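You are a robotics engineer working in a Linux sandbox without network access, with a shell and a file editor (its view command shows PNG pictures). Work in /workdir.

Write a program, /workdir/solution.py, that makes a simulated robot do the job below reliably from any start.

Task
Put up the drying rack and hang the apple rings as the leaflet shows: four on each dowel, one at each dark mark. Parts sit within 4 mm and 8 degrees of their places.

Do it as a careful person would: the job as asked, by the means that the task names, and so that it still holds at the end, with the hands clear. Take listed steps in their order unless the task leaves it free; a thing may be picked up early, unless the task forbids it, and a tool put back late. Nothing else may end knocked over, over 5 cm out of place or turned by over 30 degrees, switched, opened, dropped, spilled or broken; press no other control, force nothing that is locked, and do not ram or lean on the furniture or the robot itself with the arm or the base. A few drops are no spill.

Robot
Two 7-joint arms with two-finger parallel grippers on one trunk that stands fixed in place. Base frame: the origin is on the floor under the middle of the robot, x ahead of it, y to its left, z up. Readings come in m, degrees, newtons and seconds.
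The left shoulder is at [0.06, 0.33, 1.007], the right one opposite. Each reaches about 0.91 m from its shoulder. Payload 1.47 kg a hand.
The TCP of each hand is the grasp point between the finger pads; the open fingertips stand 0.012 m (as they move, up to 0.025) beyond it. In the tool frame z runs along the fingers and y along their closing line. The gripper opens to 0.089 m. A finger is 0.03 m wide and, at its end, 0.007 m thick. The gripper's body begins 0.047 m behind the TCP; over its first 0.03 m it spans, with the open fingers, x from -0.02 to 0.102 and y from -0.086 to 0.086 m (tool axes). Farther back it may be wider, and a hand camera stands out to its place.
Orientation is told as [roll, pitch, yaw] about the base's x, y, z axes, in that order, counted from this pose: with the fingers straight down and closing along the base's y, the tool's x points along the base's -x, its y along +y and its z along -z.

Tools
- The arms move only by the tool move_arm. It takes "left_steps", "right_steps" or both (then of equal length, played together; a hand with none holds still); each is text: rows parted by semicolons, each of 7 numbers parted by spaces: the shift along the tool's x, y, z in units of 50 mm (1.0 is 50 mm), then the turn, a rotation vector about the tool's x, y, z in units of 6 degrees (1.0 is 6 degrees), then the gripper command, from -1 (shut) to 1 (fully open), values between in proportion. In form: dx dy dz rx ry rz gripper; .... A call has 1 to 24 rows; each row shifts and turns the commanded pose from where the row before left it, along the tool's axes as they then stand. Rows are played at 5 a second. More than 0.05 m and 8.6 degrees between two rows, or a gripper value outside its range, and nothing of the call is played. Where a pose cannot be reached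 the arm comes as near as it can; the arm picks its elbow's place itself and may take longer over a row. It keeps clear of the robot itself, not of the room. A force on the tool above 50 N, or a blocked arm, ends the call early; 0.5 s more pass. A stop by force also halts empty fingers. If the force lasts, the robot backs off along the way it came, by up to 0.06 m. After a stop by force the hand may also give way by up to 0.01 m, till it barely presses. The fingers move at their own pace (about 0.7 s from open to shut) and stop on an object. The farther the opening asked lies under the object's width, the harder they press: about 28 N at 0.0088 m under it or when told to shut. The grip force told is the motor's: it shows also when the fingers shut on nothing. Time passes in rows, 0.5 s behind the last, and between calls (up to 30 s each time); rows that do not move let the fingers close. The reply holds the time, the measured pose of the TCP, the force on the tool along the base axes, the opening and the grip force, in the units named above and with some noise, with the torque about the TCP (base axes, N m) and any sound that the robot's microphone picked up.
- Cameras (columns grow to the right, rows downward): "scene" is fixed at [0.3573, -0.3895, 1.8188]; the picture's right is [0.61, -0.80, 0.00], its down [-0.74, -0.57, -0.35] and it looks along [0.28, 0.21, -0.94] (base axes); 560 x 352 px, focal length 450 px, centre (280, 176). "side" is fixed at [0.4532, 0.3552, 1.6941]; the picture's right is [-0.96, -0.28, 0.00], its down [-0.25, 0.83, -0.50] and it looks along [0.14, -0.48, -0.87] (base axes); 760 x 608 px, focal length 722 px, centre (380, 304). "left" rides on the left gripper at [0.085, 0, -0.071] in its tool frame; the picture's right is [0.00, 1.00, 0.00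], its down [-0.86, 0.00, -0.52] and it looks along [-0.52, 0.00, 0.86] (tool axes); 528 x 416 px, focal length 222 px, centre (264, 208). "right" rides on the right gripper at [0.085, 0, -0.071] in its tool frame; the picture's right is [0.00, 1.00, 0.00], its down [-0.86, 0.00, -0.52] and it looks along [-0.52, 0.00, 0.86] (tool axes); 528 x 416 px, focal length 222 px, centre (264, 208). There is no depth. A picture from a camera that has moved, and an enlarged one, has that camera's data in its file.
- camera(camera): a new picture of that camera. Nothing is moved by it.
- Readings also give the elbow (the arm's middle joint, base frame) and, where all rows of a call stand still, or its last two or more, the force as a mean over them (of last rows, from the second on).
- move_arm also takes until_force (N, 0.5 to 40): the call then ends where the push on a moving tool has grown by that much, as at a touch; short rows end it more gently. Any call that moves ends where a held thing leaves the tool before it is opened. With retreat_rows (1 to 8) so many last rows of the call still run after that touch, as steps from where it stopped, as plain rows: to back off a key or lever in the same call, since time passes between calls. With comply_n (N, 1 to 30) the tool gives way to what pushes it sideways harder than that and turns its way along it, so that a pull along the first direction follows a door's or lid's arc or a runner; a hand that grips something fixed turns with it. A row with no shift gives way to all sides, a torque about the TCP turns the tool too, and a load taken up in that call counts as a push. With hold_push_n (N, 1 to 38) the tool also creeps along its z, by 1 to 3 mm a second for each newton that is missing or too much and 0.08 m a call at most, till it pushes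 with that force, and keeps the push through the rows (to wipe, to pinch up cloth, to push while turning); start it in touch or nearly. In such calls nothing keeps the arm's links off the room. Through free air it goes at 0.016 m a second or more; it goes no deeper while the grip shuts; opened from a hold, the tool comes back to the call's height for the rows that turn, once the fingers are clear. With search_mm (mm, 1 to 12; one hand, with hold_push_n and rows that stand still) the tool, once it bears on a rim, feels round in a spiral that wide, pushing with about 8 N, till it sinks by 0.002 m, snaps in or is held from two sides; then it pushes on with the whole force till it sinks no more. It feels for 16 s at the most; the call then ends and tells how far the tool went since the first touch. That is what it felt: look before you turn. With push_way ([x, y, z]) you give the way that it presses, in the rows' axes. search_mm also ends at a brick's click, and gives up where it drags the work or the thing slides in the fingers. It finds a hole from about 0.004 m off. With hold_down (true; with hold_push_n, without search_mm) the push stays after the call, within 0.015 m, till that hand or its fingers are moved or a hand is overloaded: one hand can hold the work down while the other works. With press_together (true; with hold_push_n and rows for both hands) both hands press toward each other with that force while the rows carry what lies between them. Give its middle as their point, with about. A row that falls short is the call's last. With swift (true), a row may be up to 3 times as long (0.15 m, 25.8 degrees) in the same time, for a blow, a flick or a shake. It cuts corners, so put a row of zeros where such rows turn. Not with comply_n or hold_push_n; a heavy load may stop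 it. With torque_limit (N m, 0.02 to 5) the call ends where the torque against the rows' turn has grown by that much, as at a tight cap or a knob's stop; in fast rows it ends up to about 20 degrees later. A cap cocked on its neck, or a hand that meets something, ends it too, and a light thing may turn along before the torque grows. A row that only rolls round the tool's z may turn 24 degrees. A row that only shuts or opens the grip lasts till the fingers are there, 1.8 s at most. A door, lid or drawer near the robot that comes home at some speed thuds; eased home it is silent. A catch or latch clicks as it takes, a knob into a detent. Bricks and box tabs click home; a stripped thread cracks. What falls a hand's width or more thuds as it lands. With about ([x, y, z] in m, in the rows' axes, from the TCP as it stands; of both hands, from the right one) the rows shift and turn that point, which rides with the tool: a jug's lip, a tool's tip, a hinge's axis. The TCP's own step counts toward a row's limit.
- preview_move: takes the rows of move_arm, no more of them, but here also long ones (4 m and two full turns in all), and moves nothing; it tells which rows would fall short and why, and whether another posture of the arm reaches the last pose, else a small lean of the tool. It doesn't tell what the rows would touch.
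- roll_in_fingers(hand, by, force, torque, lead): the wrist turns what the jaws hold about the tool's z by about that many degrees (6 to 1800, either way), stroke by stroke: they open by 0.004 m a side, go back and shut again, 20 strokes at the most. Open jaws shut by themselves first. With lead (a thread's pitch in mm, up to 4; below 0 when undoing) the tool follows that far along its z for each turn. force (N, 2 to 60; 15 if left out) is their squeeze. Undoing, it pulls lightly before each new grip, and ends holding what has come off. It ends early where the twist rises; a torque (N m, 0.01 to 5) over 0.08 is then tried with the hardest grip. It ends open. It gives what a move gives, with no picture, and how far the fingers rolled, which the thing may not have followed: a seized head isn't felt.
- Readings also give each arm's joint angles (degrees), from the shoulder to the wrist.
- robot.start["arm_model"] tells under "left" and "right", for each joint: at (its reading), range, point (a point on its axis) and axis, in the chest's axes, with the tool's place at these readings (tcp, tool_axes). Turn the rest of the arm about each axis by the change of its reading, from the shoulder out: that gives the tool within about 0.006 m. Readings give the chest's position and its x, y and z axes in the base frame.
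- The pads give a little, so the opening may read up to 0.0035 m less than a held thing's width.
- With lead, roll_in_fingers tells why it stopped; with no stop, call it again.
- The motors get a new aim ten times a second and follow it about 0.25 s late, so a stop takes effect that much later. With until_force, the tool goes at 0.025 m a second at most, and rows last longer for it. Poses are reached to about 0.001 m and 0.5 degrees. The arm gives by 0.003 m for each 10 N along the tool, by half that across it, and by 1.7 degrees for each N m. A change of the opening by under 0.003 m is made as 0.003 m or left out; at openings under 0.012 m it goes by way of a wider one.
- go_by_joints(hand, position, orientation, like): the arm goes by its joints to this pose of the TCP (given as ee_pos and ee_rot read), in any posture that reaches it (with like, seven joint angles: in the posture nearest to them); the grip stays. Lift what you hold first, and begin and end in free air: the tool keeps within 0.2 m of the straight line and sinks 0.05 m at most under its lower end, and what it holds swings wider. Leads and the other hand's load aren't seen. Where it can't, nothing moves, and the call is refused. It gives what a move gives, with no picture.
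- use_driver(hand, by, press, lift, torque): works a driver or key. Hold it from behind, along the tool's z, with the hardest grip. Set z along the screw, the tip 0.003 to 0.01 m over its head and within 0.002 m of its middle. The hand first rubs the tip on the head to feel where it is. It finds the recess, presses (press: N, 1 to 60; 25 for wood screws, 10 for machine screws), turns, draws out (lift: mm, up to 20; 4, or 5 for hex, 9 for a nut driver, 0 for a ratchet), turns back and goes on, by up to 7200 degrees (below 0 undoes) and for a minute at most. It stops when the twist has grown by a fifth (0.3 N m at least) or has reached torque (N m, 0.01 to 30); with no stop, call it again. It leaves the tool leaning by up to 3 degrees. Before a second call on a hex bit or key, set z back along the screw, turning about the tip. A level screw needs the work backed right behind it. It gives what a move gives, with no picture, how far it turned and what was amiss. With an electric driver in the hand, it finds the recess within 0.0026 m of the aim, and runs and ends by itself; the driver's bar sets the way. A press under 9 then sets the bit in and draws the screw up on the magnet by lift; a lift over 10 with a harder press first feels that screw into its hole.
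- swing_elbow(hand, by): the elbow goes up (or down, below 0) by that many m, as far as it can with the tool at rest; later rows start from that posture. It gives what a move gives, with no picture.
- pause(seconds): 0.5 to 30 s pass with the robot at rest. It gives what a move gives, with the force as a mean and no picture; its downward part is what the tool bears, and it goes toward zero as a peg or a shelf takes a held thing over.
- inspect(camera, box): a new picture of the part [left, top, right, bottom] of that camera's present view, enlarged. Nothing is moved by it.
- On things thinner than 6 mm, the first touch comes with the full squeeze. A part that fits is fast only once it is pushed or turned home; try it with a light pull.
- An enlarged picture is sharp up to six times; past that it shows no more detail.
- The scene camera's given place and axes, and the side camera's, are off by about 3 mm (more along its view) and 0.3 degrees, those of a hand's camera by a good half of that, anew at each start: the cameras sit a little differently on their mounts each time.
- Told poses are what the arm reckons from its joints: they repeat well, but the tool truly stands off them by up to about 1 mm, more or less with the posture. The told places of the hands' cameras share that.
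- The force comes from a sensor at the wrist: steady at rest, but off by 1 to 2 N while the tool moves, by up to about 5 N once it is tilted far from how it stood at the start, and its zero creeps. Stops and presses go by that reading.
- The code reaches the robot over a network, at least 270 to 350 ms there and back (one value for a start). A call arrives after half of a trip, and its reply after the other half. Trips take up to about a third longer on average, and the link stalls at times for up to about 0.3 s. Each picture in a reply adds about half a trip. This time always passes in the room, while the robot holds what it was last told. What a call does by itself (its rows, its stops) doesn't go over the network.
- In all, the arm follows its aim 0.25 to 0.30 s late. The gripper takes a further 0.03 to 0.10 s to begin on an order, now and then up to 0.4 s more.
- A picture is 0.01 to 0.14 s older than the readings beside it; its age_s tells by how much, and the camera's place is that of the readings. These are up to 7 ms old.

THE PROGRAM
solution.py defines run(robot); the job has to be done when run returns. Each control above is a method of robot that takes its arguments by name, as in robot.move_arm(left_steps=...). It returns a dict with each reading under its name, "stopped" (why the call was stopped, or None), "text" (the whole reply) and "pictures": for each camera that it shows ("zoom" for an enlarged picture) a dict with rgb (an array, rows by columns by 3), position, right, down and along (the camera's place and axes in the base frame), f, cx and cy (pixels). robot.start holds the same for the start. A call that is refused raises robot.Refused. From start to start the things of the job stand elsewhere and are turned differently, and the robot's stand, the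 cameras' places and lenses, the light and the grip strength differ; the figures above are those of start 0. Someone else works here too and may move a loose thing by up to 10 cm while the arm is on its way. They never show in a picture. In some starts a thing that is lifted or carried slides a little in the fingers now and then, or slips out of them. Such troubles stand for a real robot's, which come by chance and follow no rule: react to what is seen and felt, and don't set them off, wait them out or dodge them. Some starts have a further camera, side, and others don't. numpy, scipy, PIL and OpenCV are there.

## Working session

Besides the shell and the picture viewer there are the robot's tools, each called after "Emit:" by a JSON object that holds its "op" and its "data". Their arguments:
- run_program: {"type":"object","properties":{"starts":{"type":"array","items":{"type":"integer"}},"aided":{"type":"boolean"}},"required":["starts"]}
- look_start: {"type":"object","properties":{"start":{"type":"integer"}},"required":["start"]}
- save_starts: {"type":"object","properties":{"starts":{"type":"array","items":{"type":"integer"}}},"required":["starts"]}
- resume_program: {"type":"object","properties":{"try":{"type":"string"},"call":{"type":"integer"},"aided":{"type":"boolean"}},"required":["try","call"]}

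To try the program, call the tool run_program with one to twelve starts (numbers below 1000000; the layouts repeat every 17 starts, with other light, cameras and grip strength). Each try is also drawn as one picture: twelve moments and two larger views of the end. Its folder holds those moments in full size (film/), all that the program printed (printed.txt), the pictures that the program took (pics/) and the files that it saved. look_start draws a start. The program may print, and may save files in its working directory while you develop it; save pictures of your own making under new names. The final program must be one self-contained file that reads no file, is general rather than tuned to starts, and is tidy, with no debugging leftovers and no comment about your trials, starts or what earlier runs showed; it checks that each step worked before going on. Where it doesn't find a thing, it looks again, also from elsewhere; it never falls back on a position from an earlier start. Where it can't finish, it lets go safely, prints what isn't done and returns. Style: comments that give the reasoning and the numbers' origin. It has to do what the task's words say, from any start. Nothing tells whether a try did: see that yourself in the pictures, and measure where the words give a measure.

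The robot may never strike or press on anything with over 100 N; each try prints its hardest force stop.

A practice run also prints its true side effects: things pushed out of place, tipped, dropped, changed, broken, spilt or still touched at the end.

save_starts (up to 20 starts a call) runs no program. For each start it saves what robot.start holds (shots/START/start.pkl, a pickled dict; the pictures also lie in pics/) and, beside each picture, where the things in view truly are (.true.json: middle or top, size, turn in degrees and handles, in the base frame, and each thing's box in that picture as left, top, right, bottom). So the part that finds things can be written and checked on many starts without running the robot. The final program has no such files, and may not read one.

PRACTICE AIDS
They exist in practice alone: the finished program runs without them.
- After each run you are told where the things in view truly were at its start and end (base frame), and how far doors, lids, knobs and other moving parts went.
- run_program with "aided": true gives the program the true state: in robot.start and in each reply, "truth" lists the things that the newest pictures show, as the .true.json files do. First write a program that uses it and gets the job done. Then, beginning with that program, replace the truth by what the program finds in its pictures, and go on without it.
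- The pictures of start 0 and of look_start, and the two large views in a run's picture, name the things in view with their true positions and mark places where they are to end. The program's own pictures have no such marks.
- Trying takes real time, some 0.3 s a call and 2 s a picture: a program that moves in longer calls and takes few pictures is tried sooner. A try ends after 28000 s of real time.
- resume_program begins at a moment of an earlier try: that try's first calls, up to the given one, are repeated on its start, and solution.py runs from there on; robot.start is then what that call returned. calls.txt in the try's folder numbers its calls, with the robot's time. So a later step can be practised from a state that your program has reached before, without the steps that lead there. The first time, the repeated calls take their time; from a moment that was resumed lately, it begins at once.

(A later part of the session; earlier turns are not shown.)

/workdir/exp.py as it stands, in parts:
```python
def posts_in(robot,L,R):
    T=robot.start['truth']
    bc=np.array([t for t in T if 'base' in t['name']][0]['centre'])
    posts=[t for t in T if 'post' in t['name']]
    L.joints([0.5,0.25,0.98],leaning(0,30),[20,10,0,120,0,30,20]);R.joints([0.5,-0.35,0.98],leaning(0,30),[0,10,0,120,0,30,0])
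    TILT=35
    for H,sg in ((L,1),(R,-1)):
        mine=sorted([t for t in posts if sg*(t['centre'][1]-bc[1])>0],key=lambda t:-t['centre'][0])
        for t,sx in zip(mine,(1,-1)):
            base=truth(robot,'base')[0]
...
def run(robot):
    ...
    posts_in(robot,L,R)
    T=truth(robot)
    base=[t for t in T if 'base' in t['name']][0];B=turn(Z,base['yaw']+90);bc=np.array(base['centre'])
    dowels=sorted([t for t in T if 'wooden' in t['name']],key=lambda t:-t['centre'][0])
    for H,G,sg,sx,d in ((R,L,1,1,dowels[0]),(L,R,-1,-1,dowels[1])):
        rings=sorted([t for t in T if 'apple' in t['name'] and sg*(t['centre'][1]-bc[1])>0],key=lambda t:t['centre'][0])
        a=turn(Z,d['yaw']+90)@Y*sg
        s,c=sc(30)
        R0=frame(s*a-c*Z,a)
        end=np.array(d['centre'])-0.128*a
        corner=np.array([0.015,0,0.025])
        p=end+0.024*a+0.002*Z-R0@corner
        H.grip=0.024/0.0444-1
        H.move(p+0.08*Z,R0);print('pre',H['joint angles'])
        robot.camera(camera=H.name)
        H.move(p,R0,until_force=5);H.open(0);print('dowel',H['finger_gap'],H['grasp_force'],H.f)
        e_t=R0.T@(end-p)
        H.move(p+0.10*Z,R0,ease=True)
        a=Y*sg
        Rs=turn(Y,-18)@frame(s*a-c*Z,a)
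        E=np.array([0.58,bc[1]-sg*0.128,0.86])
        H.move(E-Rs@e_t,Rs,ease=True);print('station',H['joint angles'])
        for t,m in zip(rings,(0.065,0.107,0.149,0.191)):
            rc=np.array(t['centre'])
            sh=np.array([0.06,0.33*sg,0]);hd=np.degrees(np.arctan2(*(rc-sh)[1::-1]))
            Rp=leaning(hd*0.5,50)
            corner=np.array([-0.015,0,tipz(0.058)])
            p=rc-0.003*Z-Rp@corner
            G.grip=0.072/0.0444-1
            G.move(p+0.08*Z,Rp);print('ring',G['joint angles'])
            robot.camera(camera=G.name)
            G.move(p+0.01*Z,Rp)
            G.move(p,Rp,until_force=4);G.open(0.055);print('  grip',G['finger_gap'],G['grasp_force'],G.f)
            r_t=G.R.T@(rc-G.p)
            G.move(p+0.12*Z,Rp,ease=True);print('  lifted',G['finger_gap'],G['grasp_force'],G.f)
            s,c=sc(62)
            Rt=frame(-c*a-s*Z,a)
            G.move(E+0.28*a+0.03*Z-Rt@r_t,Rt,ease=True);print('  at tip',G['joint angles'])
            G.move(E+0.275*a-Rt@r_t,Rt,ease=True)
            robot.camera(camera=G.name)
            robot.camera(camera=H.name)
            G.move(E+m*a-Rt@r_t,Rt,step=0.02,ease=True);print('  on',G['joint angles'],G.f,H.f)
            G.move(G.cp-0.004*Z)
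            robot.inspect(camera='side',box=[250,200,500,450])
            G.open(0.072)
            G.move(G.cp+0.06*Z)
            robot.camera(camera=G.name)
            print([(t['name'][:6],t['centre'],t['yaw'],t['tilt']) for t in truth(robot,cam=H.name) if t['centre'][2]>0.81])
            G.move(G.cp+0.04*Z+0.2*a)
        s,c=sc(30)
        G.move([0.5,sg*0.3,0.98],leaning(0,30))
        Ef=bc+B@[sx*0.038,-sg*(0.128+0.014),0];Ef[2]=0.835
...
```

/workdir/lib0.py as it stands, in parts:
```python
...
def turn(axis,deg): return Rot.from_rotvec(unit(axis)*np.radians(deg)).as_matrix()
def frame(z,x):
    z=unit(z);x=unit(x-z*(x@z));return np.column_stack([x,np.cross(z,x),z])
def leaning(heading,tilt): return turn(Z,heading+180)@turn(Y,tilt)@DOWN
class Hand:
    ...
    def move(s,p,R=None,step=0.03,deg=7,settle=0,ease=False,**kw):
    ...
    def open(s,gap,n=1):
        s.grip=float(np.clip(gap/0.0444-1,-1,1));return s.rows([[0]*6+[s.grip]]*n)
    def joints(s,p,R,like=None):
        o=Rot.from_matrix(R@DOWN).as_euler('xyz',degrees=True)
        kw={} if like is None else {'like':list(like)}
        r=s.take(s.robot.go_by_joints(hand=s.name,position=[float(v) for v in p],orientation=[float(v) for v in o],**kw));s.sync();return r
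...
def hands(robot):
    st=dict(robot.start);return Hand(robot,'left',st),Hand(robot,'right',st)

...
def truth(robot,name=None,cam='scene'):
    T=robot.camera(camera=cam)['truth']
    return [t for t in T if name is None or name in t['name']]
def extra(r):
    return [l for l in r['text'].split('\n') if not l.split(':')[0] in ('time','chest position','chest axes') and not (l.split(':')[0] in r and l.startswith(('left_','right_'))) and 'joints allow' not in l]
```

View /workdir/pics/a.png

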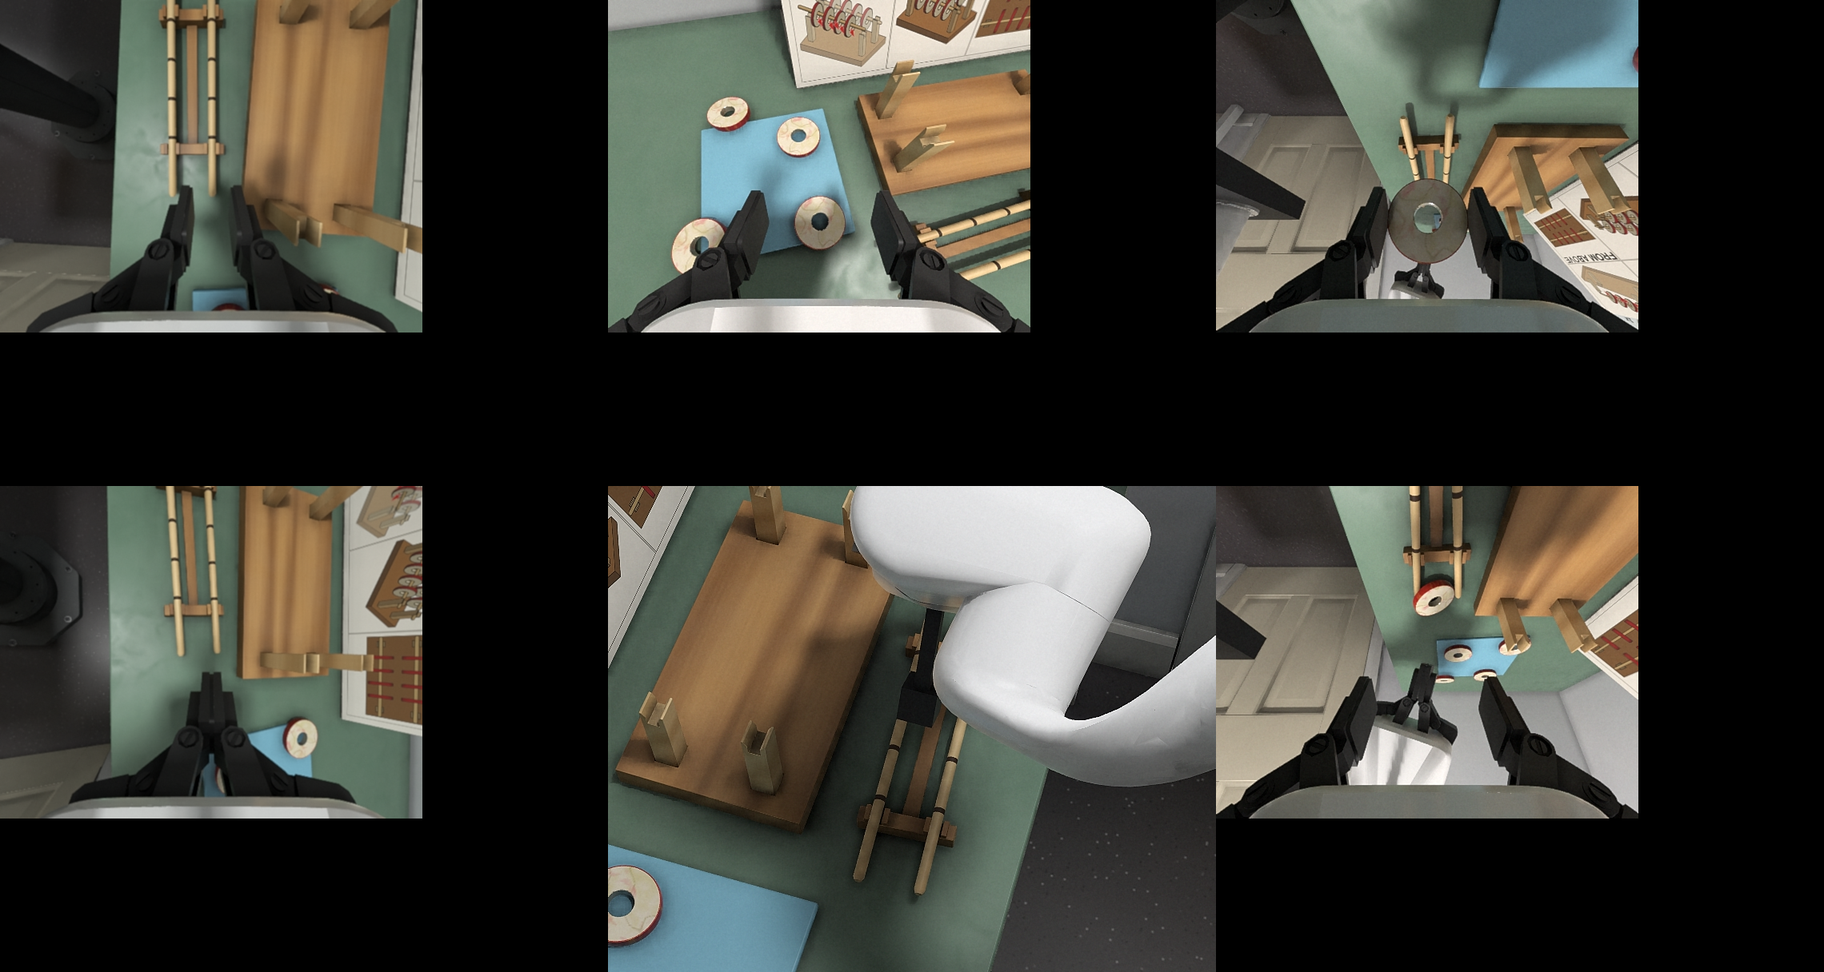

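```bash
cd /workdir
python3 - <<'E'
s=open('/workdir/exp.py').read()
s=s.replace("    posts_in(robot,L,R)\n    T=truth","    T=truth")
s=s.replace("R0=frame(s*a-c*Z,a)\n","R0=turn(a*sg,-18)@frame(s*a-c*Z,a)\n")
s=s.replace("p=end+0.024*a+0.002*Z-R0@corner","p=end+0.024*a+0.004*turn(a*sg,-18)@Z-R0@corner")
s=s.replace("H.grip=0.024/0.0444-1","H.grip=0.018/0.0444-1")
s=s.replace("print('dowel',H['finger_gap'],H['grasp_force'],H.f)","print('dowel',H['finger_gap'],H['grasp_force'],H.f)\n        if H['finger_gap']<0.004:return")
s=s.replace("G.open(0.055);","G.open(0.055,4);")
s=s.replace("robot.inspect(camera='side',box=[250,200,500,450])","robot.camera(camera=H.name)")
open('/workdir/exp.py','w').write(s)
E
cat lib0.py exp.py > solution.py
```

```text
(no output)
```

Emit:
{"op": "resume_program", "data": {"try": "008_start0", "call": 53, "aided": true}}

```text
start 0: the program ran to its end; ended at 465 s after 200 calls; force stops 0; side effects: ar ring7 on the floor; ar ring8 on the floor; picture: runs/009_start0/film.png
truly, at the start (base frame, m): drying rack base middle [0.724, -0.151, 0.76], turned -91.0 degrees; forked post middle [0.556, 0.164, 0.793], turned -115.0 degrees; forked post middle [0.563, 0.091, 0.793], turned -80.0 degrees; forked post middle [0.573, -0.338, 0.793], turned -98.0 degrees; forked post middle [0.554, -0.383, 0.793], turned -68.0 degrees; wooden dowel middle [0.564, -0.121, 0.768], turned -87.0 degrees; apple ring middle [0.646, 0.199, 0.76], turned -86.0 degrees; apple ring middle [0.643, 0.067, 0.76], turned -61.0 degrees; apple ring middle [0.814, 0.162, 0.758], turned -103.0 degrees; apple ring middle [0.756, 0.072, 0.76], turned -90.0 degrees; wooden dowel middle [0.608, -0.119, 0.768], turned -87.0 degrees; apple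 ring middle [0.644, -0.404, 0.76], turned -86.0 degrees; apple ring middle [0.627, -0.545, 0.759], turned 53.0 degrees; apple ring middle [0.75, -0.375, 0.76], turned 108.0 degrees; apple ring middle [0.731, -0.515, 0.76], turned 143.0 degrees; dowel rest middle [0.586, -0.12, 0.759], turned -87.0 degrees
truly, at the end (base frame, m): drying rack base middle [0.724, -0.149, 0.76], turned -91.0 degrees; forked post middle [0.688, -0.043, 0.798], turned -92.0 degrees; forked post middle [0.763, -0.044, 0.798], turned -91.0 degrees; forked post middle [0.76, -0.256, 0.799], turned -91.0 degrees; forked post middle [0.684, -0.254, 0.798], turned -91.0 degrees; wooden dowel middle [0.678, -0.15, 0.812], turned -95.0 degrees; apple ring middle [0.816, -0.028, 0.766], turned -168.0 degrees; apple ring middle [0.778, -0.075, 0.796], turned 171.0 degrees; apple ring middle [0.624, -0.083, 0.754], turned 12.0 degrees; apple ring middle [0.624, -0.088, 0.763], turned -19.0 degrees; wooden dowel middle [0.769, -0.162, 0.815], turned -95.0 degrees; apple ring middle [0.561, -0.128, 0.757], turned 14.0 degrees; apple ring middle [0.67, -0.236, 0.798], turned -9.0 degrees; apple ring middle [-0.26, 1.81, 0.029], turned 106.0 degrees; apple ring middle [0.588, 1.141, 0.004], turned 117.0 degrees; dowel rest middle [0.588, -0.118, 0.759], turned -87.0 degrees
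55.8, 110.9, 56.5, 69.6, 53.7] []
  on [46.1, 29.0, -55.8, 110.9, 56.5, 69.6, 53.7] [0.3 0.9 0.4] [ 0.3 -0.4 -0.1]
[('wooden', [0.582, -0.149, 0.852], -89.0, 16), ('wooden', [0.769, -0.162, 0.815], -95.0, 13), ('apple ', [0.584, -0.274, 0.837], 21.0, 99)]
ring [40.5, 24.7, -45.4, 122.1, 138.6, 14.9, -125.1]
  grip 0.0564 3.0 [-0.2 -1.  -0.4]
  lifted 0.0564 3.2 [-0.2 -0.9 -1.3]
  at tip [37.9, 27.7, -56.7, 106.6, 51.6, 76.3, 50.8]
  on [54.1, 28.1, -50.9, 110.3, 58.0, 63.1, 63.6] [0.3 0.3 0.6] [ 0.4 -0.4 -0.1]
[('wooden', [0.59, -0.146, 0.831], -86.0, 22), ('wooden', [0.769, -0.162, 0.815], -95.0, 13)]
ring [8.1, 36.1, -23.0, 99.9, 115.0, 11.8, -106.8]
  grip 0.0567 4.3 [ 0.  -1.1 -0.5]
  lifted 0.0567 4.7 [-0.4 -1.3 -1.4]
  at tip [34.9, 25.6, -52.7, 106.9, 49.4, 74.7, 51.9]
  on [48.1, 26.3, -49.2, 111.1, 55.3, 64.0, 60.4] [0.3 0.3 0.6] [ 0.3 -0.3  0.1]
[('wooden', [0.591, -0.145, 0.829], -85.0, 23), ('wooden', [0.769, -0.162, 0.815], -95.0, 13)]
ring [15.0, 35.7, -15.3, 96.9, 125.3, 3.0, -115.9]
  grip 0.0561 3.5 [-0.1 -1.3 -0.8]
  lifted 0.0561 3.2 [-0.3 -1.3 -1.1]
  at tip [35.2, 25.7, -53.1, 106.8, 49.5, 74.7, 52.0]
  on [44.1, 25.9, -49.9, 111.3, 53.8, 66.1, 57.0] [0.3 0.3 0.6] [ 0.4 -0.7 -0.1]
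   off (array([-0.9,  0.3,  2.7]), array([ 0. , -0.1,  0.1])) [45.7, 20.2, -52.1, 108.4, 47.3, 70.0, 63.5] []
[('wooden', [0.592, -0.143, 0.823], -84.0, 24), ('wooden', [0.769, -0.162, 0.815], -95.0, 13)]
STOP stopped in row 11 (left hand): the force on the tool changed by as much as was asked; the commanded pose now lies on the row's line, as far along as the tool got
   off (array([1.2, 1.2, 4.8]), array([-0. , -0.1,  0.2])) [-17.9, 55.9, 53.9, 91.7, -36.3, 26.3, -55.5] []
laid [ 0.68972161 -0.00717915  0.83484977] [-0.3 -0.5  0.2]
[('forked', [0.687, -0.043, 0.798], -93.0, 0), ('forked', [0.763, -0.044, 0.798], -91.0, 0), ('forked', [0.76, -0.256, 0.799], -91.0, 2), ('forked', [0.684, -0.254, 0.798], -92.0, 0), ('wooden', [0.675, -0.134, 0.815], -98.0, 15), ('apple ', [0.778, -0.075, 0.796], 171.0, 58), ('wooden', [0.769, -0.162, 0.815], -95.0, 14), ('apple ', [0.657, -0.237, 0.798], 9.0, 90)]
[('forked', [0.688, -0.043, 0.798], -92.0, 0), ('forked', [0.763, -0.044, 0.798], -91.0, 0), ('forked', [0.76, -0.256, 0.799], -91.0, 2), ('forked', [0.684, -0.254, 0.798], -91.0, 0), ('wooden', [0.678, -0.15, 0.812], -95.0, 17), ('apple ', [0.778, -0.075, 0.796], 171.0, 58), ('wooden', [0.769, -0.162, 0.815], -95.0, 14), ('apple ', [0.67, -0.236, 0.798], -9.0, 90)]
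```

```bash
cd /workdir; d=$(ls -d runs/* | tail -1); cat $d/printed.txt | sed 's/array//g; s/; the commanded pose.*//; s/(.forked[^)]*),\? \?//g' | cut -c1-400 | head -120; cp $d/film.png pics/a.png
```

```text
pre [-2.4, 17.1, 2.6, 118.9, 51.3, 40.1, -137.2]
dowel 0.0081 27.9 [ 0.4 -0.5  0.3]
station [-5.6, 9.5, 2.0, 126.9, 52.1, 40.6, -138.5]
ring [-113.3, -36.3, 132.5, 126.1, -19.1, -22.3, 46.0]
  grip 0.0564 2.5 [0.4 0.1 0.7]
  lifted 0.0564 1.9 [ 0.3  0.  -0.2]
  at tip [-131.2, -25.9, 150.1, 101.8, 49.3, 54.9, 83.2]
  on [-121.8, -52.0, 149.6, 67.6, 55.5, 56.9, 103.3] [ 0.3 -0.3  0. ] [ 0.  -0.7  0. ]
[('apple ', [0.58, -0.217, 0.854], 1.0, 90), ('wooden', [0.58, -0.151, 0.86], -90.0, 12)]
ring [-137.8, -25.9, 150.0, 136.2, -3.8, -28.3, 18.4]
  grip 0.0561 2.3 [0.  0.1 0.5]
  lifted 0.0561 3.0 [ 0.   0.1 -0.1]
  at tip [-125.3, -27.8, 142.4, 101.2, 52.9, 57.4, 81.3]
  on [-120.9, -46.4, 147.5, 77.5, 57.0, 55.9, 97.1] [ 0.4 -0.2  0. ] [ 0.  -0.4 -0.2]
[('apple ', [0.581, -0.174, 0.853], 1.0, 90), ('apple ', [0.58, -0.217, 0.853], 1.0, 90), ('wooden', [0.58, -0.151, 0.859], -90.0, 12)]
   off (([-0.5, -2.6,  1.5]), ([-0.2,  0.2,  0.2])) [-139.5, -43.5, 160.6, 100.9, 17.7, -10.6, 3.3] []
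ring [-139.5, -43.5, 160.6, 100.9, 17.7, -10.6, 3.3]
  grip 0.0561 3.1 [0.3 0.1 0.6]
  lifted 0.0561 2.6 [ 0.2 -0.2 -0.5]
  at tip [-125.2, -27.6, 142.4, 101.9, 53.0, 57.1, 81.1]
  on [-121.6, -41.1, 147.5, 86.6, 57.3, 54.0, 91.3] [0.5 0.  0. ] [ 0.1 -0.6 -0.2]
[('apple ', [0.581, -0.175, 0.852], 1.0, 91), ('apple ', [0.58, -0.217, 0.853], 0.0, 91), ('apple ', [0.58, -0.13, 0.851], -1.0, 91), ('wooden', [0.581, -0.151, 0.857], -90.0, 13)]
ring [-155.6, -47.7, 170.2, 91.7, 26.1, -9.2, -13.0]
  grip 0.0564 4.4 [0.3 0.1 0.7]
  lifted 0.0564 4.5 [ 0.4  0.  -0.1]
  at tip [-125.1, -27.6, 142.2, 102.1, 53.4, 56.9, 80.7]
  on [-121.9, -37.4, 145.4, 92.7, 57.9, 54.3, 86.5] [ 0.6 -0.2 -0.2] [ 0.1 -0.3 -0.5]
[('apple ', [0.59, -0.183, 0.82], -13.0, 111), ('apple ', [0.585, -0.223, 0.835], -26.0, 111), ('wooden', [0.593, -0.16, 0.817], -96.0, 26)]
STOP stopped in row 11 (right hand): the force on the tool changed by as much as was asked
   off (([ 0.9, -0.5,  5.3]), ([0.3, 0.2, 0.2])) [-7.0, 42.8, 2.8, 81.5, 41.2, 48.6, -125.0] []
laid [ 0.760372   -0.29400761  0.83532596] [ 0.  -0.2  0.6]
[('apple ', [0.786, -0.072, 0.797], -177.0, 61), ('wooden', [0.773, -0.164, 0.815], -98.0, 15)]
[('apple ', [0.778, -0.075, 0.796], 171.0, 58), ('wooden', [0.769, -0.162, 0.815], -95.0, 13)]
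pre [-29.3, 34.5, 57.6, 124.8, -39.8, 9.2, -38.3]
dowel 0.0081 28.3 [ 0.4 -0.4  0.5]
station [-25.1, 39.5, 58.2, 116.1, -38.4, 15.7, -42.1]
ring [23.7, 26.5, -44.8, 121.2, 126.8, 21.8, -118.9]
  grip 0.0567 4.0 [ 0.  -0.7 -0.1]
  lifted 0.0567 4.4 [-0.3 -1.5 -1.4]
  at tip [40.3, 29.2, -59.8, 106.7, 53.2, 77.3, 50.0]
STOP stopped in row 7 (right hand): the held thing left the tool
   off (([  -1.2, -148.7,   -1. ]), ([-0. , -0.1, -0.2])) [46.1, 29.0, -55.8, 110.9, 56.5, 69.6, 53.7] []
  on [46.1, 29.0, -55.8, 110.9, 56.5, 69.6, 53.7] [0.3 0.9 0.4] [ 0.3 -0.4 -0.1]
[('wooden', [0.582, -0.149, 0.852], -89.0, 16), ('wooden', [0.769, -0.162, 0.815], -95.0, 13), ('apple ', [0.584, -0.274, 0.837], 21.0, 99)]
ring [40.5, 24.7, -45.4, 122.1, 138.6, 14.9, -125.1]
  grip 0.0564 3.0 [-0.2 -1.  -0.4]
  lifted 0.0564 3.2 [-0.2 -0.9 -1.3]
  at tip [37.9, 27.7, -56.7, 106.6, 51.6, 76.3, 50.8]
  on [54.1, 28.1, -50.9, 110.3, 58.0, 63.1, 63.6] [0.3 0.3 0.6] [ 0.4 -0.4 -0.1]
[('wooden', [0.59, -0.146, 0.831], -86.0, 22), ('wooden', [0.769, -0.162, 0.815], -95.0, 13)]
ring [8.1, 36.1, -23.0, 99.9, 115.0, 11.8, -106.8]
  grip 0.0567 4.3 [ 0.  -1.1 -0.5]
  lifted 0.0567 4.7 [-0.4 -1.3 -1.4]
  at tip [34.9, 25.6, -52.7, 106.9, 49.4, 74.7, 51.9]
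  on [48.1, 26.3, -49.2, 111.1, 55.3, 64.0, 60.4] [0.3 0.3 0.6] [ 0.3 -0.3  0.1]
[('wooden', [0.591, -0.145, 0.829], -85.0, 23), ('wooden', [0.769, -0.162, 0.815], -95.0, 13)]
ring [15.0, 35.7, -15.3, 96.9, 125.3, 3.0, -115.9]
  grip 0.0561 3.5 [-0.1 -1.3 -0.8]
  lifted 0.0561 3.2 [-0.3 -1.3 -1.1]
  at tip [35.2, 25.7, -53.1, 106.8, 49.5, 74.7, 52.0]
  on [44.1, 25.9, -49.9, 111.3, 53.8, 66.1, 57.0] [0.3 0.3 0.6] [ 0.4 -0.7 -0.1]
   off (([-0.9,  0.3,  2.7]), ([ 0. , -0.1,  0.1])) [45.7, 20.2, -52.1, 108.4, 47.3, 70.0, 63.5] []
[('wooden', [0.592, -0.143, 0.823], -84.0, 24), ('wooden', [0.769, -0.162, 0.815], -95.0, 13)]
STOP stopped in row 11 (left hand): the force on the tool changed by as much as was asked
   off (([1.2, 1.2, 4.8]), ([-0. , -0.1,  0.2])) [-17.9, 55.9, 53.9, 91.7, -36.3, 26.3, -55.5] []
laid [ 0.68972161 -0.00717915  0.83484977] [-0.3 -0.5  0.2]
[('wooden', [0.675, -0.134, 0.815], -98.0, 15), ('apple ', [0.778, -0.075, 0.796], 171.0, 58), ('wooden', [0.769, -0.162, 0.815], -95.0, 14), ('apple ', [0.657, -0.237, 0.798], 9.0, 90)]
[('wooden', [0.678, -0.15, 0.812], -95.0, 17), ('apple ', [0.778, -0.075, 0.796], 171.0, 58), ('wooden', [0.769, -0.162, 0.815], -95.0, 14), ('apple ', [0.67, -0.236, 0.798], -9.0, 90)]
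```

View /workdir/pics/a.png

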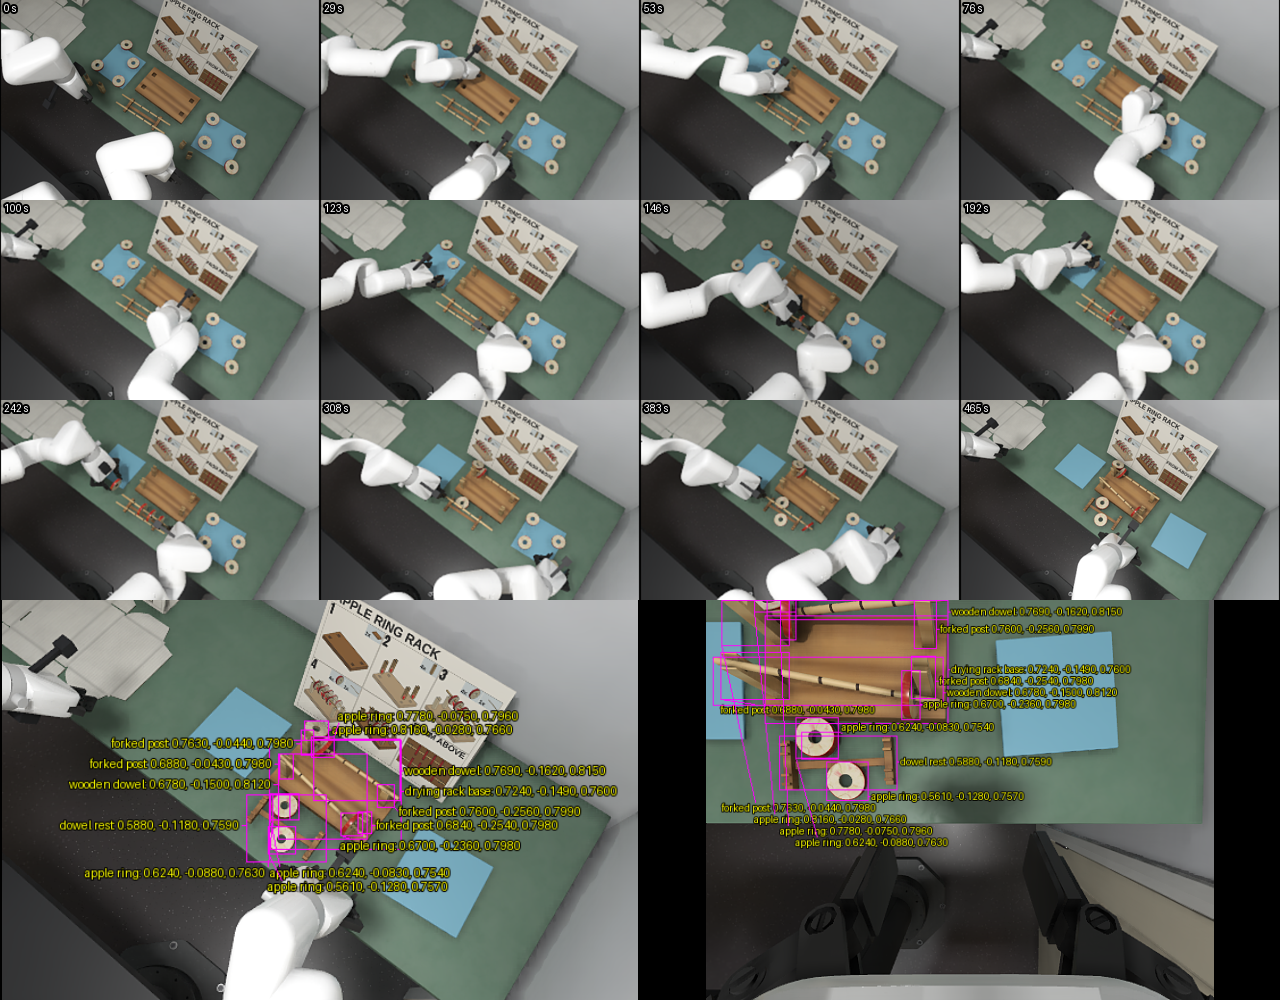

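```bash
cd /workdir
cat > exp.py <<'E'
def run(robot):
    L,R=hands(robot)
    T=robot.start['truth']
    bc=np.array([t for t in T if 'base' in t['name']][0]['centre'])
    L.move(L.cp+0.0*Z);
    L.joints([0.5,0.15,0.98],leaning(-90,0),[20,10,0,120,0,30,20]);R.joints([0.5,-0.35,0.98],leaning(0,30),[0,10,0,120,0,30,0])
    def near(name,p,cam):
        T=truth(robot,name,cam)
        return min(T,key=lambda t:np.linalg.norm(t['centre']-p)) if T else None
    def rel(H,name,tag,r):
        t=near(name,H.p,H.name)
        if t: print(tag,name,np.round((t['centre']-H.p)*1000).tolist(),t['yaw'],t['tilt'],H['finger_gap'],H['grasp_force'],extra(r),H.state['time'])
        else: print(tag,name,'unseen',extra(r))
    T=truth(robot)
    t=min([t for t in T if 'post' in t['name']],key=lambda t:t['centre'][1])
    d=min([t for t in T if 'wooden' in t['name']],key=lambda t:t['centre'][0])
    top=np.array([*t['centre'][:2],0.837]);R0=leaning(t['yaw']+90,35)
    p=top-0.013*Z-R0@[-0.003,0,0.012]
    R.grip=0.028/0.0444-1
    R.move(p+0.06*Z,R0);rel(R,'post','before',{'text':''})
    R.move(p,R0);r=R.open(0);rel(R,'post','grip',r)
    r=R.move(p+0.06*Z);rel(R,'post','lift',r)
    for k in range(4):
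        r=R.move(p+0.11*Z+0.12*X*(1-k%2));rel(R,'post','carry',r)
        if R['finger_gap']<0.01:break
    R.move(p+0.002*Z);R.open(0.03);R.move(p+0.15*Z-0.05*Y)
    a=turn(Z,d['yaw']+90)@Y
    R0=frame(-Z,-a);p=np.array(d['centre'])+0.042*a-R0@[0,0,0.013]
    L.grip=0.022/0.0444-1
    L.move(p+0.15*Z,R0);rel(L,'wooden','before',{'text':''})
    L.move(p,R0);r=L.open(0);rel(L,'wooden','grip',r)
    r=L.move(p+0.06*Z);rel(L,'wooden','lift',r)
    for k in range(4):
        r=L.move(p+0.13*Z+0.1*X*(1-k%2));rel(L,'wooden','carry',r)
        if L['finger_gap']<0.004:break
E
cat lib0.py exp.py > solution.py
```

```text
(no output)
```

Emit:
{"op": "run_program", "data": {"starts": [1,2,3,4,5,6,7,8,9,10,11,12], "aided": true}}

```text
start 1: the program ran to its end; ended at 46 s after 37 calls; force stops 0; side effects: ar dowel1 is still touched; picture: runs/010_start1/film.png
truly, at the start (base frame, m): drying rack base middle [0.723, -0.055, 0.76], turned -90.0 degrees; forked post middle [0.531, 0.135, 0.793], turned -66.0 degrees; forked post middle [0.538, 0.079, 0.793], turned -108.0 degrees; forked post middle [0.566, -0.262, 0.793], turned -93.0 degrees; forked post middle [0.531, -0.286, 0.793], turned -77.0 degrees; wooden dowel middle [0.548, -0.075, 0.768], turned -97.0 degrees; apple ring middle [0.665, 0.306, 0.759], turned 99.0 degrees; apple ring middle [0.657, 0.178, 0.76], turned 82.0 degrees; apple ring middle [0.925, 0.257, 0.754], turned -155.0 degrees; apple ring middle [0.76, 0.144, 0.76], turned -101.0 degrees; wooden dowel middle [0.592, -0.08, 0.768], turned -97.0 degrees; apple ring middle [0.649, -0.289, 0.76], turned -41.0 degrees; apple ring middle [0.636, -0.39, 0.76], turned -70.0 degrees; apple ring middle [0.764, -0.294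, 0.76], turned -92.0 degrees; apple ring middle [0.788, -0.372, 0.76], turned 9.0 degrees; dowel rest middle [0.569, -0.077, 0.759], turned -97.0 degrees
truly, at the end (base frame, m): drying rack base middle [0.723, -0.055, 0.76], turned -90.0 degrees; forked post middle [0.531, 0.135, 0.793], turned -66.0 degrees; forked post middle [0.538, 0.079, 0.793], turned -108.0 degrees; forked post middle [0.566, -0.262, 0.793], turned -93.0 degrees; forked post middle [0.531, -0.286, 0.794], turned -77.0 degrees; wooden dowel middle [0.547, -0.075, 0.898], turned -97.0 degrees; apple ring middle [0.665, 0.306, 0.759], turned 99.0 degrees; apple ring middle [0.657, 0.178, 0.76], turned 82.0 degrees; apple ring middle [0.925, 0.257, 0.754], turned -155.0 degrees; apple ring middle [0.76, 0.144, 0.76], turned -101.0 degrees; wooden dowel middle [0.59, -0.08, 0.768], turned -97.0 degrees; apple ring middle [0.649, -0.289, 0.76], turned -41.0 degrees; apple ring middle [0.636, -0.39, 0.76], turned -70.0 degrees; apple ring middle [0.764, -0.294, 0.76], turned -92.0 degrees; apple ring middle [0.788, -0.372, 0.76], turned 9.0 degrees; dowel rest middle [0.568, -0.077, 0.759], turned -97.0 degrees
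before post [5.0, 2.0, -101.0] -77.0 0 0.0275 0.1 [''] 9.3
grip post [5.0, 1.0, -41.0] -77.0 0 0.0179 27.3 [] 12.5
lift post [6.0, 1.0, -41.0] -77.0 0 0.0179 28.3 [] 14.7
carry post [5.0, 1.0, -42.0] -77.0 0 0.0179 28.3 [] 17.0
carry post [5.0, 1.0, -41.0] -77.0 0 0.0179 28.3 [] 19.0
carry post [5.0, 1.0, -41.0] -77.0 0 0.0179 27.5 [] 21.1
carry post [5.0, 1.0, -41.0] -77.0 0 0.0179 27.4 [] 23.3
before wooden [-4.0, -41.0, -162.0] -97.0 11 0.0218 0.2 [''] 31.2
grip wooden [-6.0, -40.0, -12.0] -97.0 12 0.0077 28.3 [] 35.1
lift wooden [-5.0, -41.0, -12.0] -97.0 12 0.0077 27.7 [] 36.9
carry wooden [-5.0, -41.0, -12.0] -97.0 12 0.0077 28.2 [] 39.1
carry wooden [-5.0, -41.0, -12.0] -97.0 12 0.0077 28.1 [] 41.4
carry wooden [-5.0, -40.0, -12.0] -97.0 12 0.0077 28.2 [] 43.6
carry wooden [-5.0, -41.0, -12.0] -97.0 12 0.0077 27.6 [] 45.9

start 2: the program ran to its end; ended at 45 s after 37 calls; force stops 0; side effects: ar dowel1 is still touched; picture: runs/010_start2/film.png
truly, at the start (base frame, m): drying rack base middle [0.716, -0.035, 0.76], turned -91.0 degrees; forked post middle [0.548, 0.199, 0.793], turned -58.0 degrees; forked post middle [0.542, 0.156, 0.793], turned -70.0 degrees; forked post middle [0.536, -0.186, 0.793], turned -94.0 degrees; forked post middle [0.536, -0.281, 0.793], turned -72.0 degrees; wooden dowel middle [0.555, -0.005, 0.768], turned -90.0 degrees; apple ring middle [0.638, 0.297, 0.76], turned -56.0 degrees; apple ring middle [0.66, 0.203, 0.76], turned -97.0 degrees; apple ring middle [0.823, 0.266, 0.758], turned 98.0 degrees; apple ring middle [0.748, 0.192, 0.76], turned -97.0 degrees; wooden dowel middle [0.599, -0.004, 0.768], turned -90.0 degrees; apple ring middle [0.663, -0.272, 0.76], turned -72.0 degrees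; apple ring middle [0.645, -0.386, 0.76], turned -80.0 degrees; apple ring middle [0.774, -0.278, 0.76], turned -65.0 degrees; apple ring middle [0.75, -0.415, 0.76], turned -164.0 degrees; dowel rest middle [0.577, -0.004, 0.759], turned -90.0 degrees
truly, at the end (base frame, m): drying rack base middle [0.716, -0.035, 0.76], turned -91.0 degrees; forked post middle [0.548, 0.199, 0.793], turned -58.0 degrees; forked post middle [0.542, 0.156, 0.793], turned -70.0 degrees; forked post middle [0.536, -0.186, 0.793], turned -94.0 degrees; forked post middle [0.536, -0.282, 0.793], turned -72.0 degrees; wooden dowel middle [0.555, -0.004, 0.898], turned -90.0 degrees; apple ring middle [0.638, 0.297, 0.76], turned -56.0 degrees; apple ring middle [0.66, 0.203, 0.76], turned -97.0 degrees; apple ring middle [0.823, 0.266, 0.758], turned 98.0 degrees; apple ring middle [0.748, 0.192, 0.76], turned -97.0 degrees; wooden dowel middle [0.598, -0.005, 0.768], turned -91.0 degrees; apple ring middle [0.663, -0.272, 0.76], turned -72.0 degrees; apple ring middle [0.645, -0.386, 0.76], turned -80.0 degrees; apple ring middle [0.774, -0.278, 0.76], turned -65.0 degrees; apple ring middle [0.75, -0.415, 0.76], turned -164.0 degrees; dowel rest middle [0.576, -0.005, 0.759], turned -90.0 degrees
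before post [4.0, 2.0, -102.0] -72.0 0 0.0279 0.1 [''] 9.3
grip post [4.0, 1.0, -41.0] -72.0 1 0.0179 27.8 [] 12.4
lift post [5.0, 1.0, -42.0] -72.0 1 0.0179 27.8 [] 14.3
carry post [4.0, 1.0, -42.0] -72.0 1 0.0179 28.3 [] 16.5
carry post [5.0, 0.0, -42.0] -72.0 1 0.0179 28.2 [] 18.7
carry post [4.0, 0.0, -42.0] -72.0 1 0.0179 28.1 [] 20.8
carry post [4.0, 0.0, -42.0] -72.0 1 0.0179 27.9 [] 22.8
before wooden [0.0, -41.0, -163.0] -90.0 11 0.0216 0.1 [''] 30.1
grip wooden [0.0, -41.0, -13.0] -90.0 11 0.0075 27.5 [] 33.8
lift wooden [0.0, -41.0, -14.0] -90.0 11 0.0075 28.1 [] 35.6
carry wooden [-0.0, -40.0, -13.0] -90.0 11 0.0075 28.1 [] 37.9
carry wooden [-0.0, -41.0, -13.0] -90.0 11 0.0075 27.5 [] 39.9
carry wooden [0.0, -40.0, -13.0] -90.0 11 0.0075 27.6 [] 42.1
carry wooden [1.0, -41.0, -13.0] -90.0 11 0.0075 27.8 [] 44.2

start 3: the program ran to its end; ended at 52 s after 37 calls; force stops 0; side effects: ar dowel1 is still touched; picture: runs/010_start3/film.png
truly, at the start (base frame, m): drying rack base middle [0.727, -0.106, 0.76], turned -84.0 degrees; forked post middle [0.523, 0.082, 0.793], turned -80.0 degrees; forked post middle [0.575, 0.064, 0.793], turned -61.0 degrees; forked post middle [0.584, -0.323, 0.793], turned -107.0 degrees; forked post middle [0.564, -0.267, 0.793], turned -125.0 degrees; wooden dowel middle [0.556, -0.104, 0.768], turned -96.0 degrees; apple ring middle [0.654, 0.207, 0.76], turned -79.0 degrees; apple ring middle [0.65, 0.117, 0.76], turned 84.0 degrees; apple ring middle [0.781, 0.267, 0.76], turned 29.0 degrees; apple ring middle [0.758, 0.136, 0.76], turned -79.0 degrees; wooden dowel middle [0.6, -0.108, 0.768], turned -96.0 degrees; apple ring middle [0.655, -0.334, 0.76], turned -53.0 degrees; apple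 ring middle [0.705, -0.432, 0.76], turned -164.0 degrees; apple ring middle [0.755, -0.302, 0.76], turned -89.0 degrees; apple ring middle [0.916, -0.425, 0.754], turned -8.0 degrees; door middle [-0.05, -0.672, 0.999], turned to 0.0 degrees (shut 0.0, open 100.0)
truly, at the end (base frame, m): drying rack base middle [0.727, -0.106, 0.76], turned -84.0 degrees; forked post middle [0.523, 0.082, 0.793], turned -80.0 degrees; forked post middle [0.575, 0.064, 0.793], turned -61.0 degrees; forked post middle [0.584, -0.323, 0.794], turned -107.0 degrees; forked post middle [0.564, -0.267, 0.793], turned -125.0 degrees; wooden dowel middle [0.555, -0.103, 0.899], turned -96.0 degrees; apple ring middle [0.654, 0.207, 0.76], turned -79.0 degrees; apple ring middle [0.65, 0.117, 0.76], turned 84.0 degrees; apple ring middle [0.781, 0.267, 0.76], turned 29.0 degrees; apple ring middle [0.758, 0.136, 0.76], turned -79.0 degrees; wooden dowel middle [0.6, -0.108, 0.768], turned -96.0 degrees; apple ring middle [0.655, -0.334, 0.76], turned -53.0 degrees; apple ring middle [0.705, -0.432, 0.76], turned -164.0 degrees; apple ring middle [0.755, -0.302, 0.76], turned -89.0 degrees; apple ring middle [0.916, -0.425, 0.754], turned -8.0 degrees; dowel rest middle [0.577, -0.106, 0.759], turned -96.0 degrees
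truly, parts that move: door turns from 0 (shut) to 100 (open) degrees: 0 at the start, 0 to 0 on the way, 0 at the end
before post [4.0, -1.0, -102.0] -107.0 0 0.028 0.0 [''] 9.8
grip post [3.0, -2.0, -42.0] -107.0 1 0.0181 28.1 [] 13.3
lift post [4.0, -2.0, -43.0] -107.0 1 0.0181 27.7 [] 15.4
carry post [3.0, -2.0, -43.0] -107.0 1 0.0181 27.7 [] 17.9
carry post [4.0, -1.0, -43.0] -107.0 0 0.0181 27.8 [] 20.8
carry post [4.0, -2.0, -42.0] -107.0 0 0.0181 27.9 [] 23.8
carry post [3.0, -2.0, -43.0] -107.0 0 0.0181 27.7 [] 26.9
before wooden [-4.0, -40.0, -164.0] -96.0 11 0.022 0.1 [''] 35.9
grip wooden [-5.0, -41.0, -13.0] -96.0 12 0.0076 28.3 [] 40.0
lift wooden [-5.0, -41.0, -11.0] -96.0 12 0.0076 28.3 [] 41.9
   off (array([-10.2,   0.8,  -6.7]), array([ 0.1, -0. ,  0.1])) [32.4, 66.2, 5.4, 24.4, -5.1, 89.5, -61.2] ['left hand out of reach, approached as far as the arm can: row 5 (row 5: the arm is stretched; short by 0.012 m and 0.0 degrees)']
carry wooden [-4.0, -41.0, -13.0] -96.0 12 0.0076 27.9 ['left hand out of reach, approached as far as the arm can: row 5 (row 5: the arm is stretched; short by 0.012 m and 0.0 degrees)'] 44.4
carry wooden [-4.0, -41.0, -13.0] -96.0 12 0.0076 27.8 [] 46.7
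   off (array([-10. ,   1. ,  -0.3]), array([-0.4, -0.2,  0. ])) [33.4, 67.7, 0.4, 20.7, -0.2, 91.4, -62.3] ['left hand out of reach, approached as far as the arm can: row 4 (row 4: the arm is stretched; short by 0.01 m and 0.0 degrees)']
carry wooden [-4.0, -41.0, -13.0] -96.0 11 0.0076 27.8 ['left hand out of reach, approached as far as the arm can: row 4 (row 4: the arm is stretched; short by 0.01 m and 0.0 degrees)'] 49.2
carry wooden [-5.0, -41.0, -13.0] -96.0 11 0.0076 28.2 [] 51.6

start 4: the program ran to its end; ended at 47 s after 37 calls; force stops 0; side effects: ar dowel1 is still touched; picture: runs/010_start4/film.png
truly, at the start (base frame, m): drying rack base middle [0.722, -0.052, 0.76], turned -88.0 degrees; forked post middle [0.551, 0.205, 0.793], turned -111.0 degrees; forked post middle [0.55, 0.164, 0.793], turned -82.0 degrees; forked post middle [0.542, -0.241, 0.793], turned -60.0 degrees; forked post middle [0.578, -0.337, 0.793], turned -108.0 degrees; wooden dowel middle [0.55, -0.037, 0.768], turned -89.0 degrees; apple ring middle [0.645, 0.326, 0.76], turned 79.0 degrees; apple ring middle [0.649, 0.201, 0.76], turned -103.0 degrees; apple ring middle [0.757, 0.294, 0.76], turned 20.0 degrees; apple ring middle [0.738, 0.156, 0.76], turned 86.0 degrees; wooden dowel middle [0.594, -0.036, 0.768], turned -89.0 degrees; apple ring middle [0.657, -0.249, 0.76], turned -87.0 degrees; apple ring middle [0.598, -0.437, 0.754], turned -22.0 degrees; apple ring middle [0.746, -0.244, 0.76], turned -87.0 degrees; apple ring middle [0.827, -0.406, 0.754], turned -21.0 degrees; dowel rest middle [0.571, -0.037, 0.759], turned -89.0 degrees
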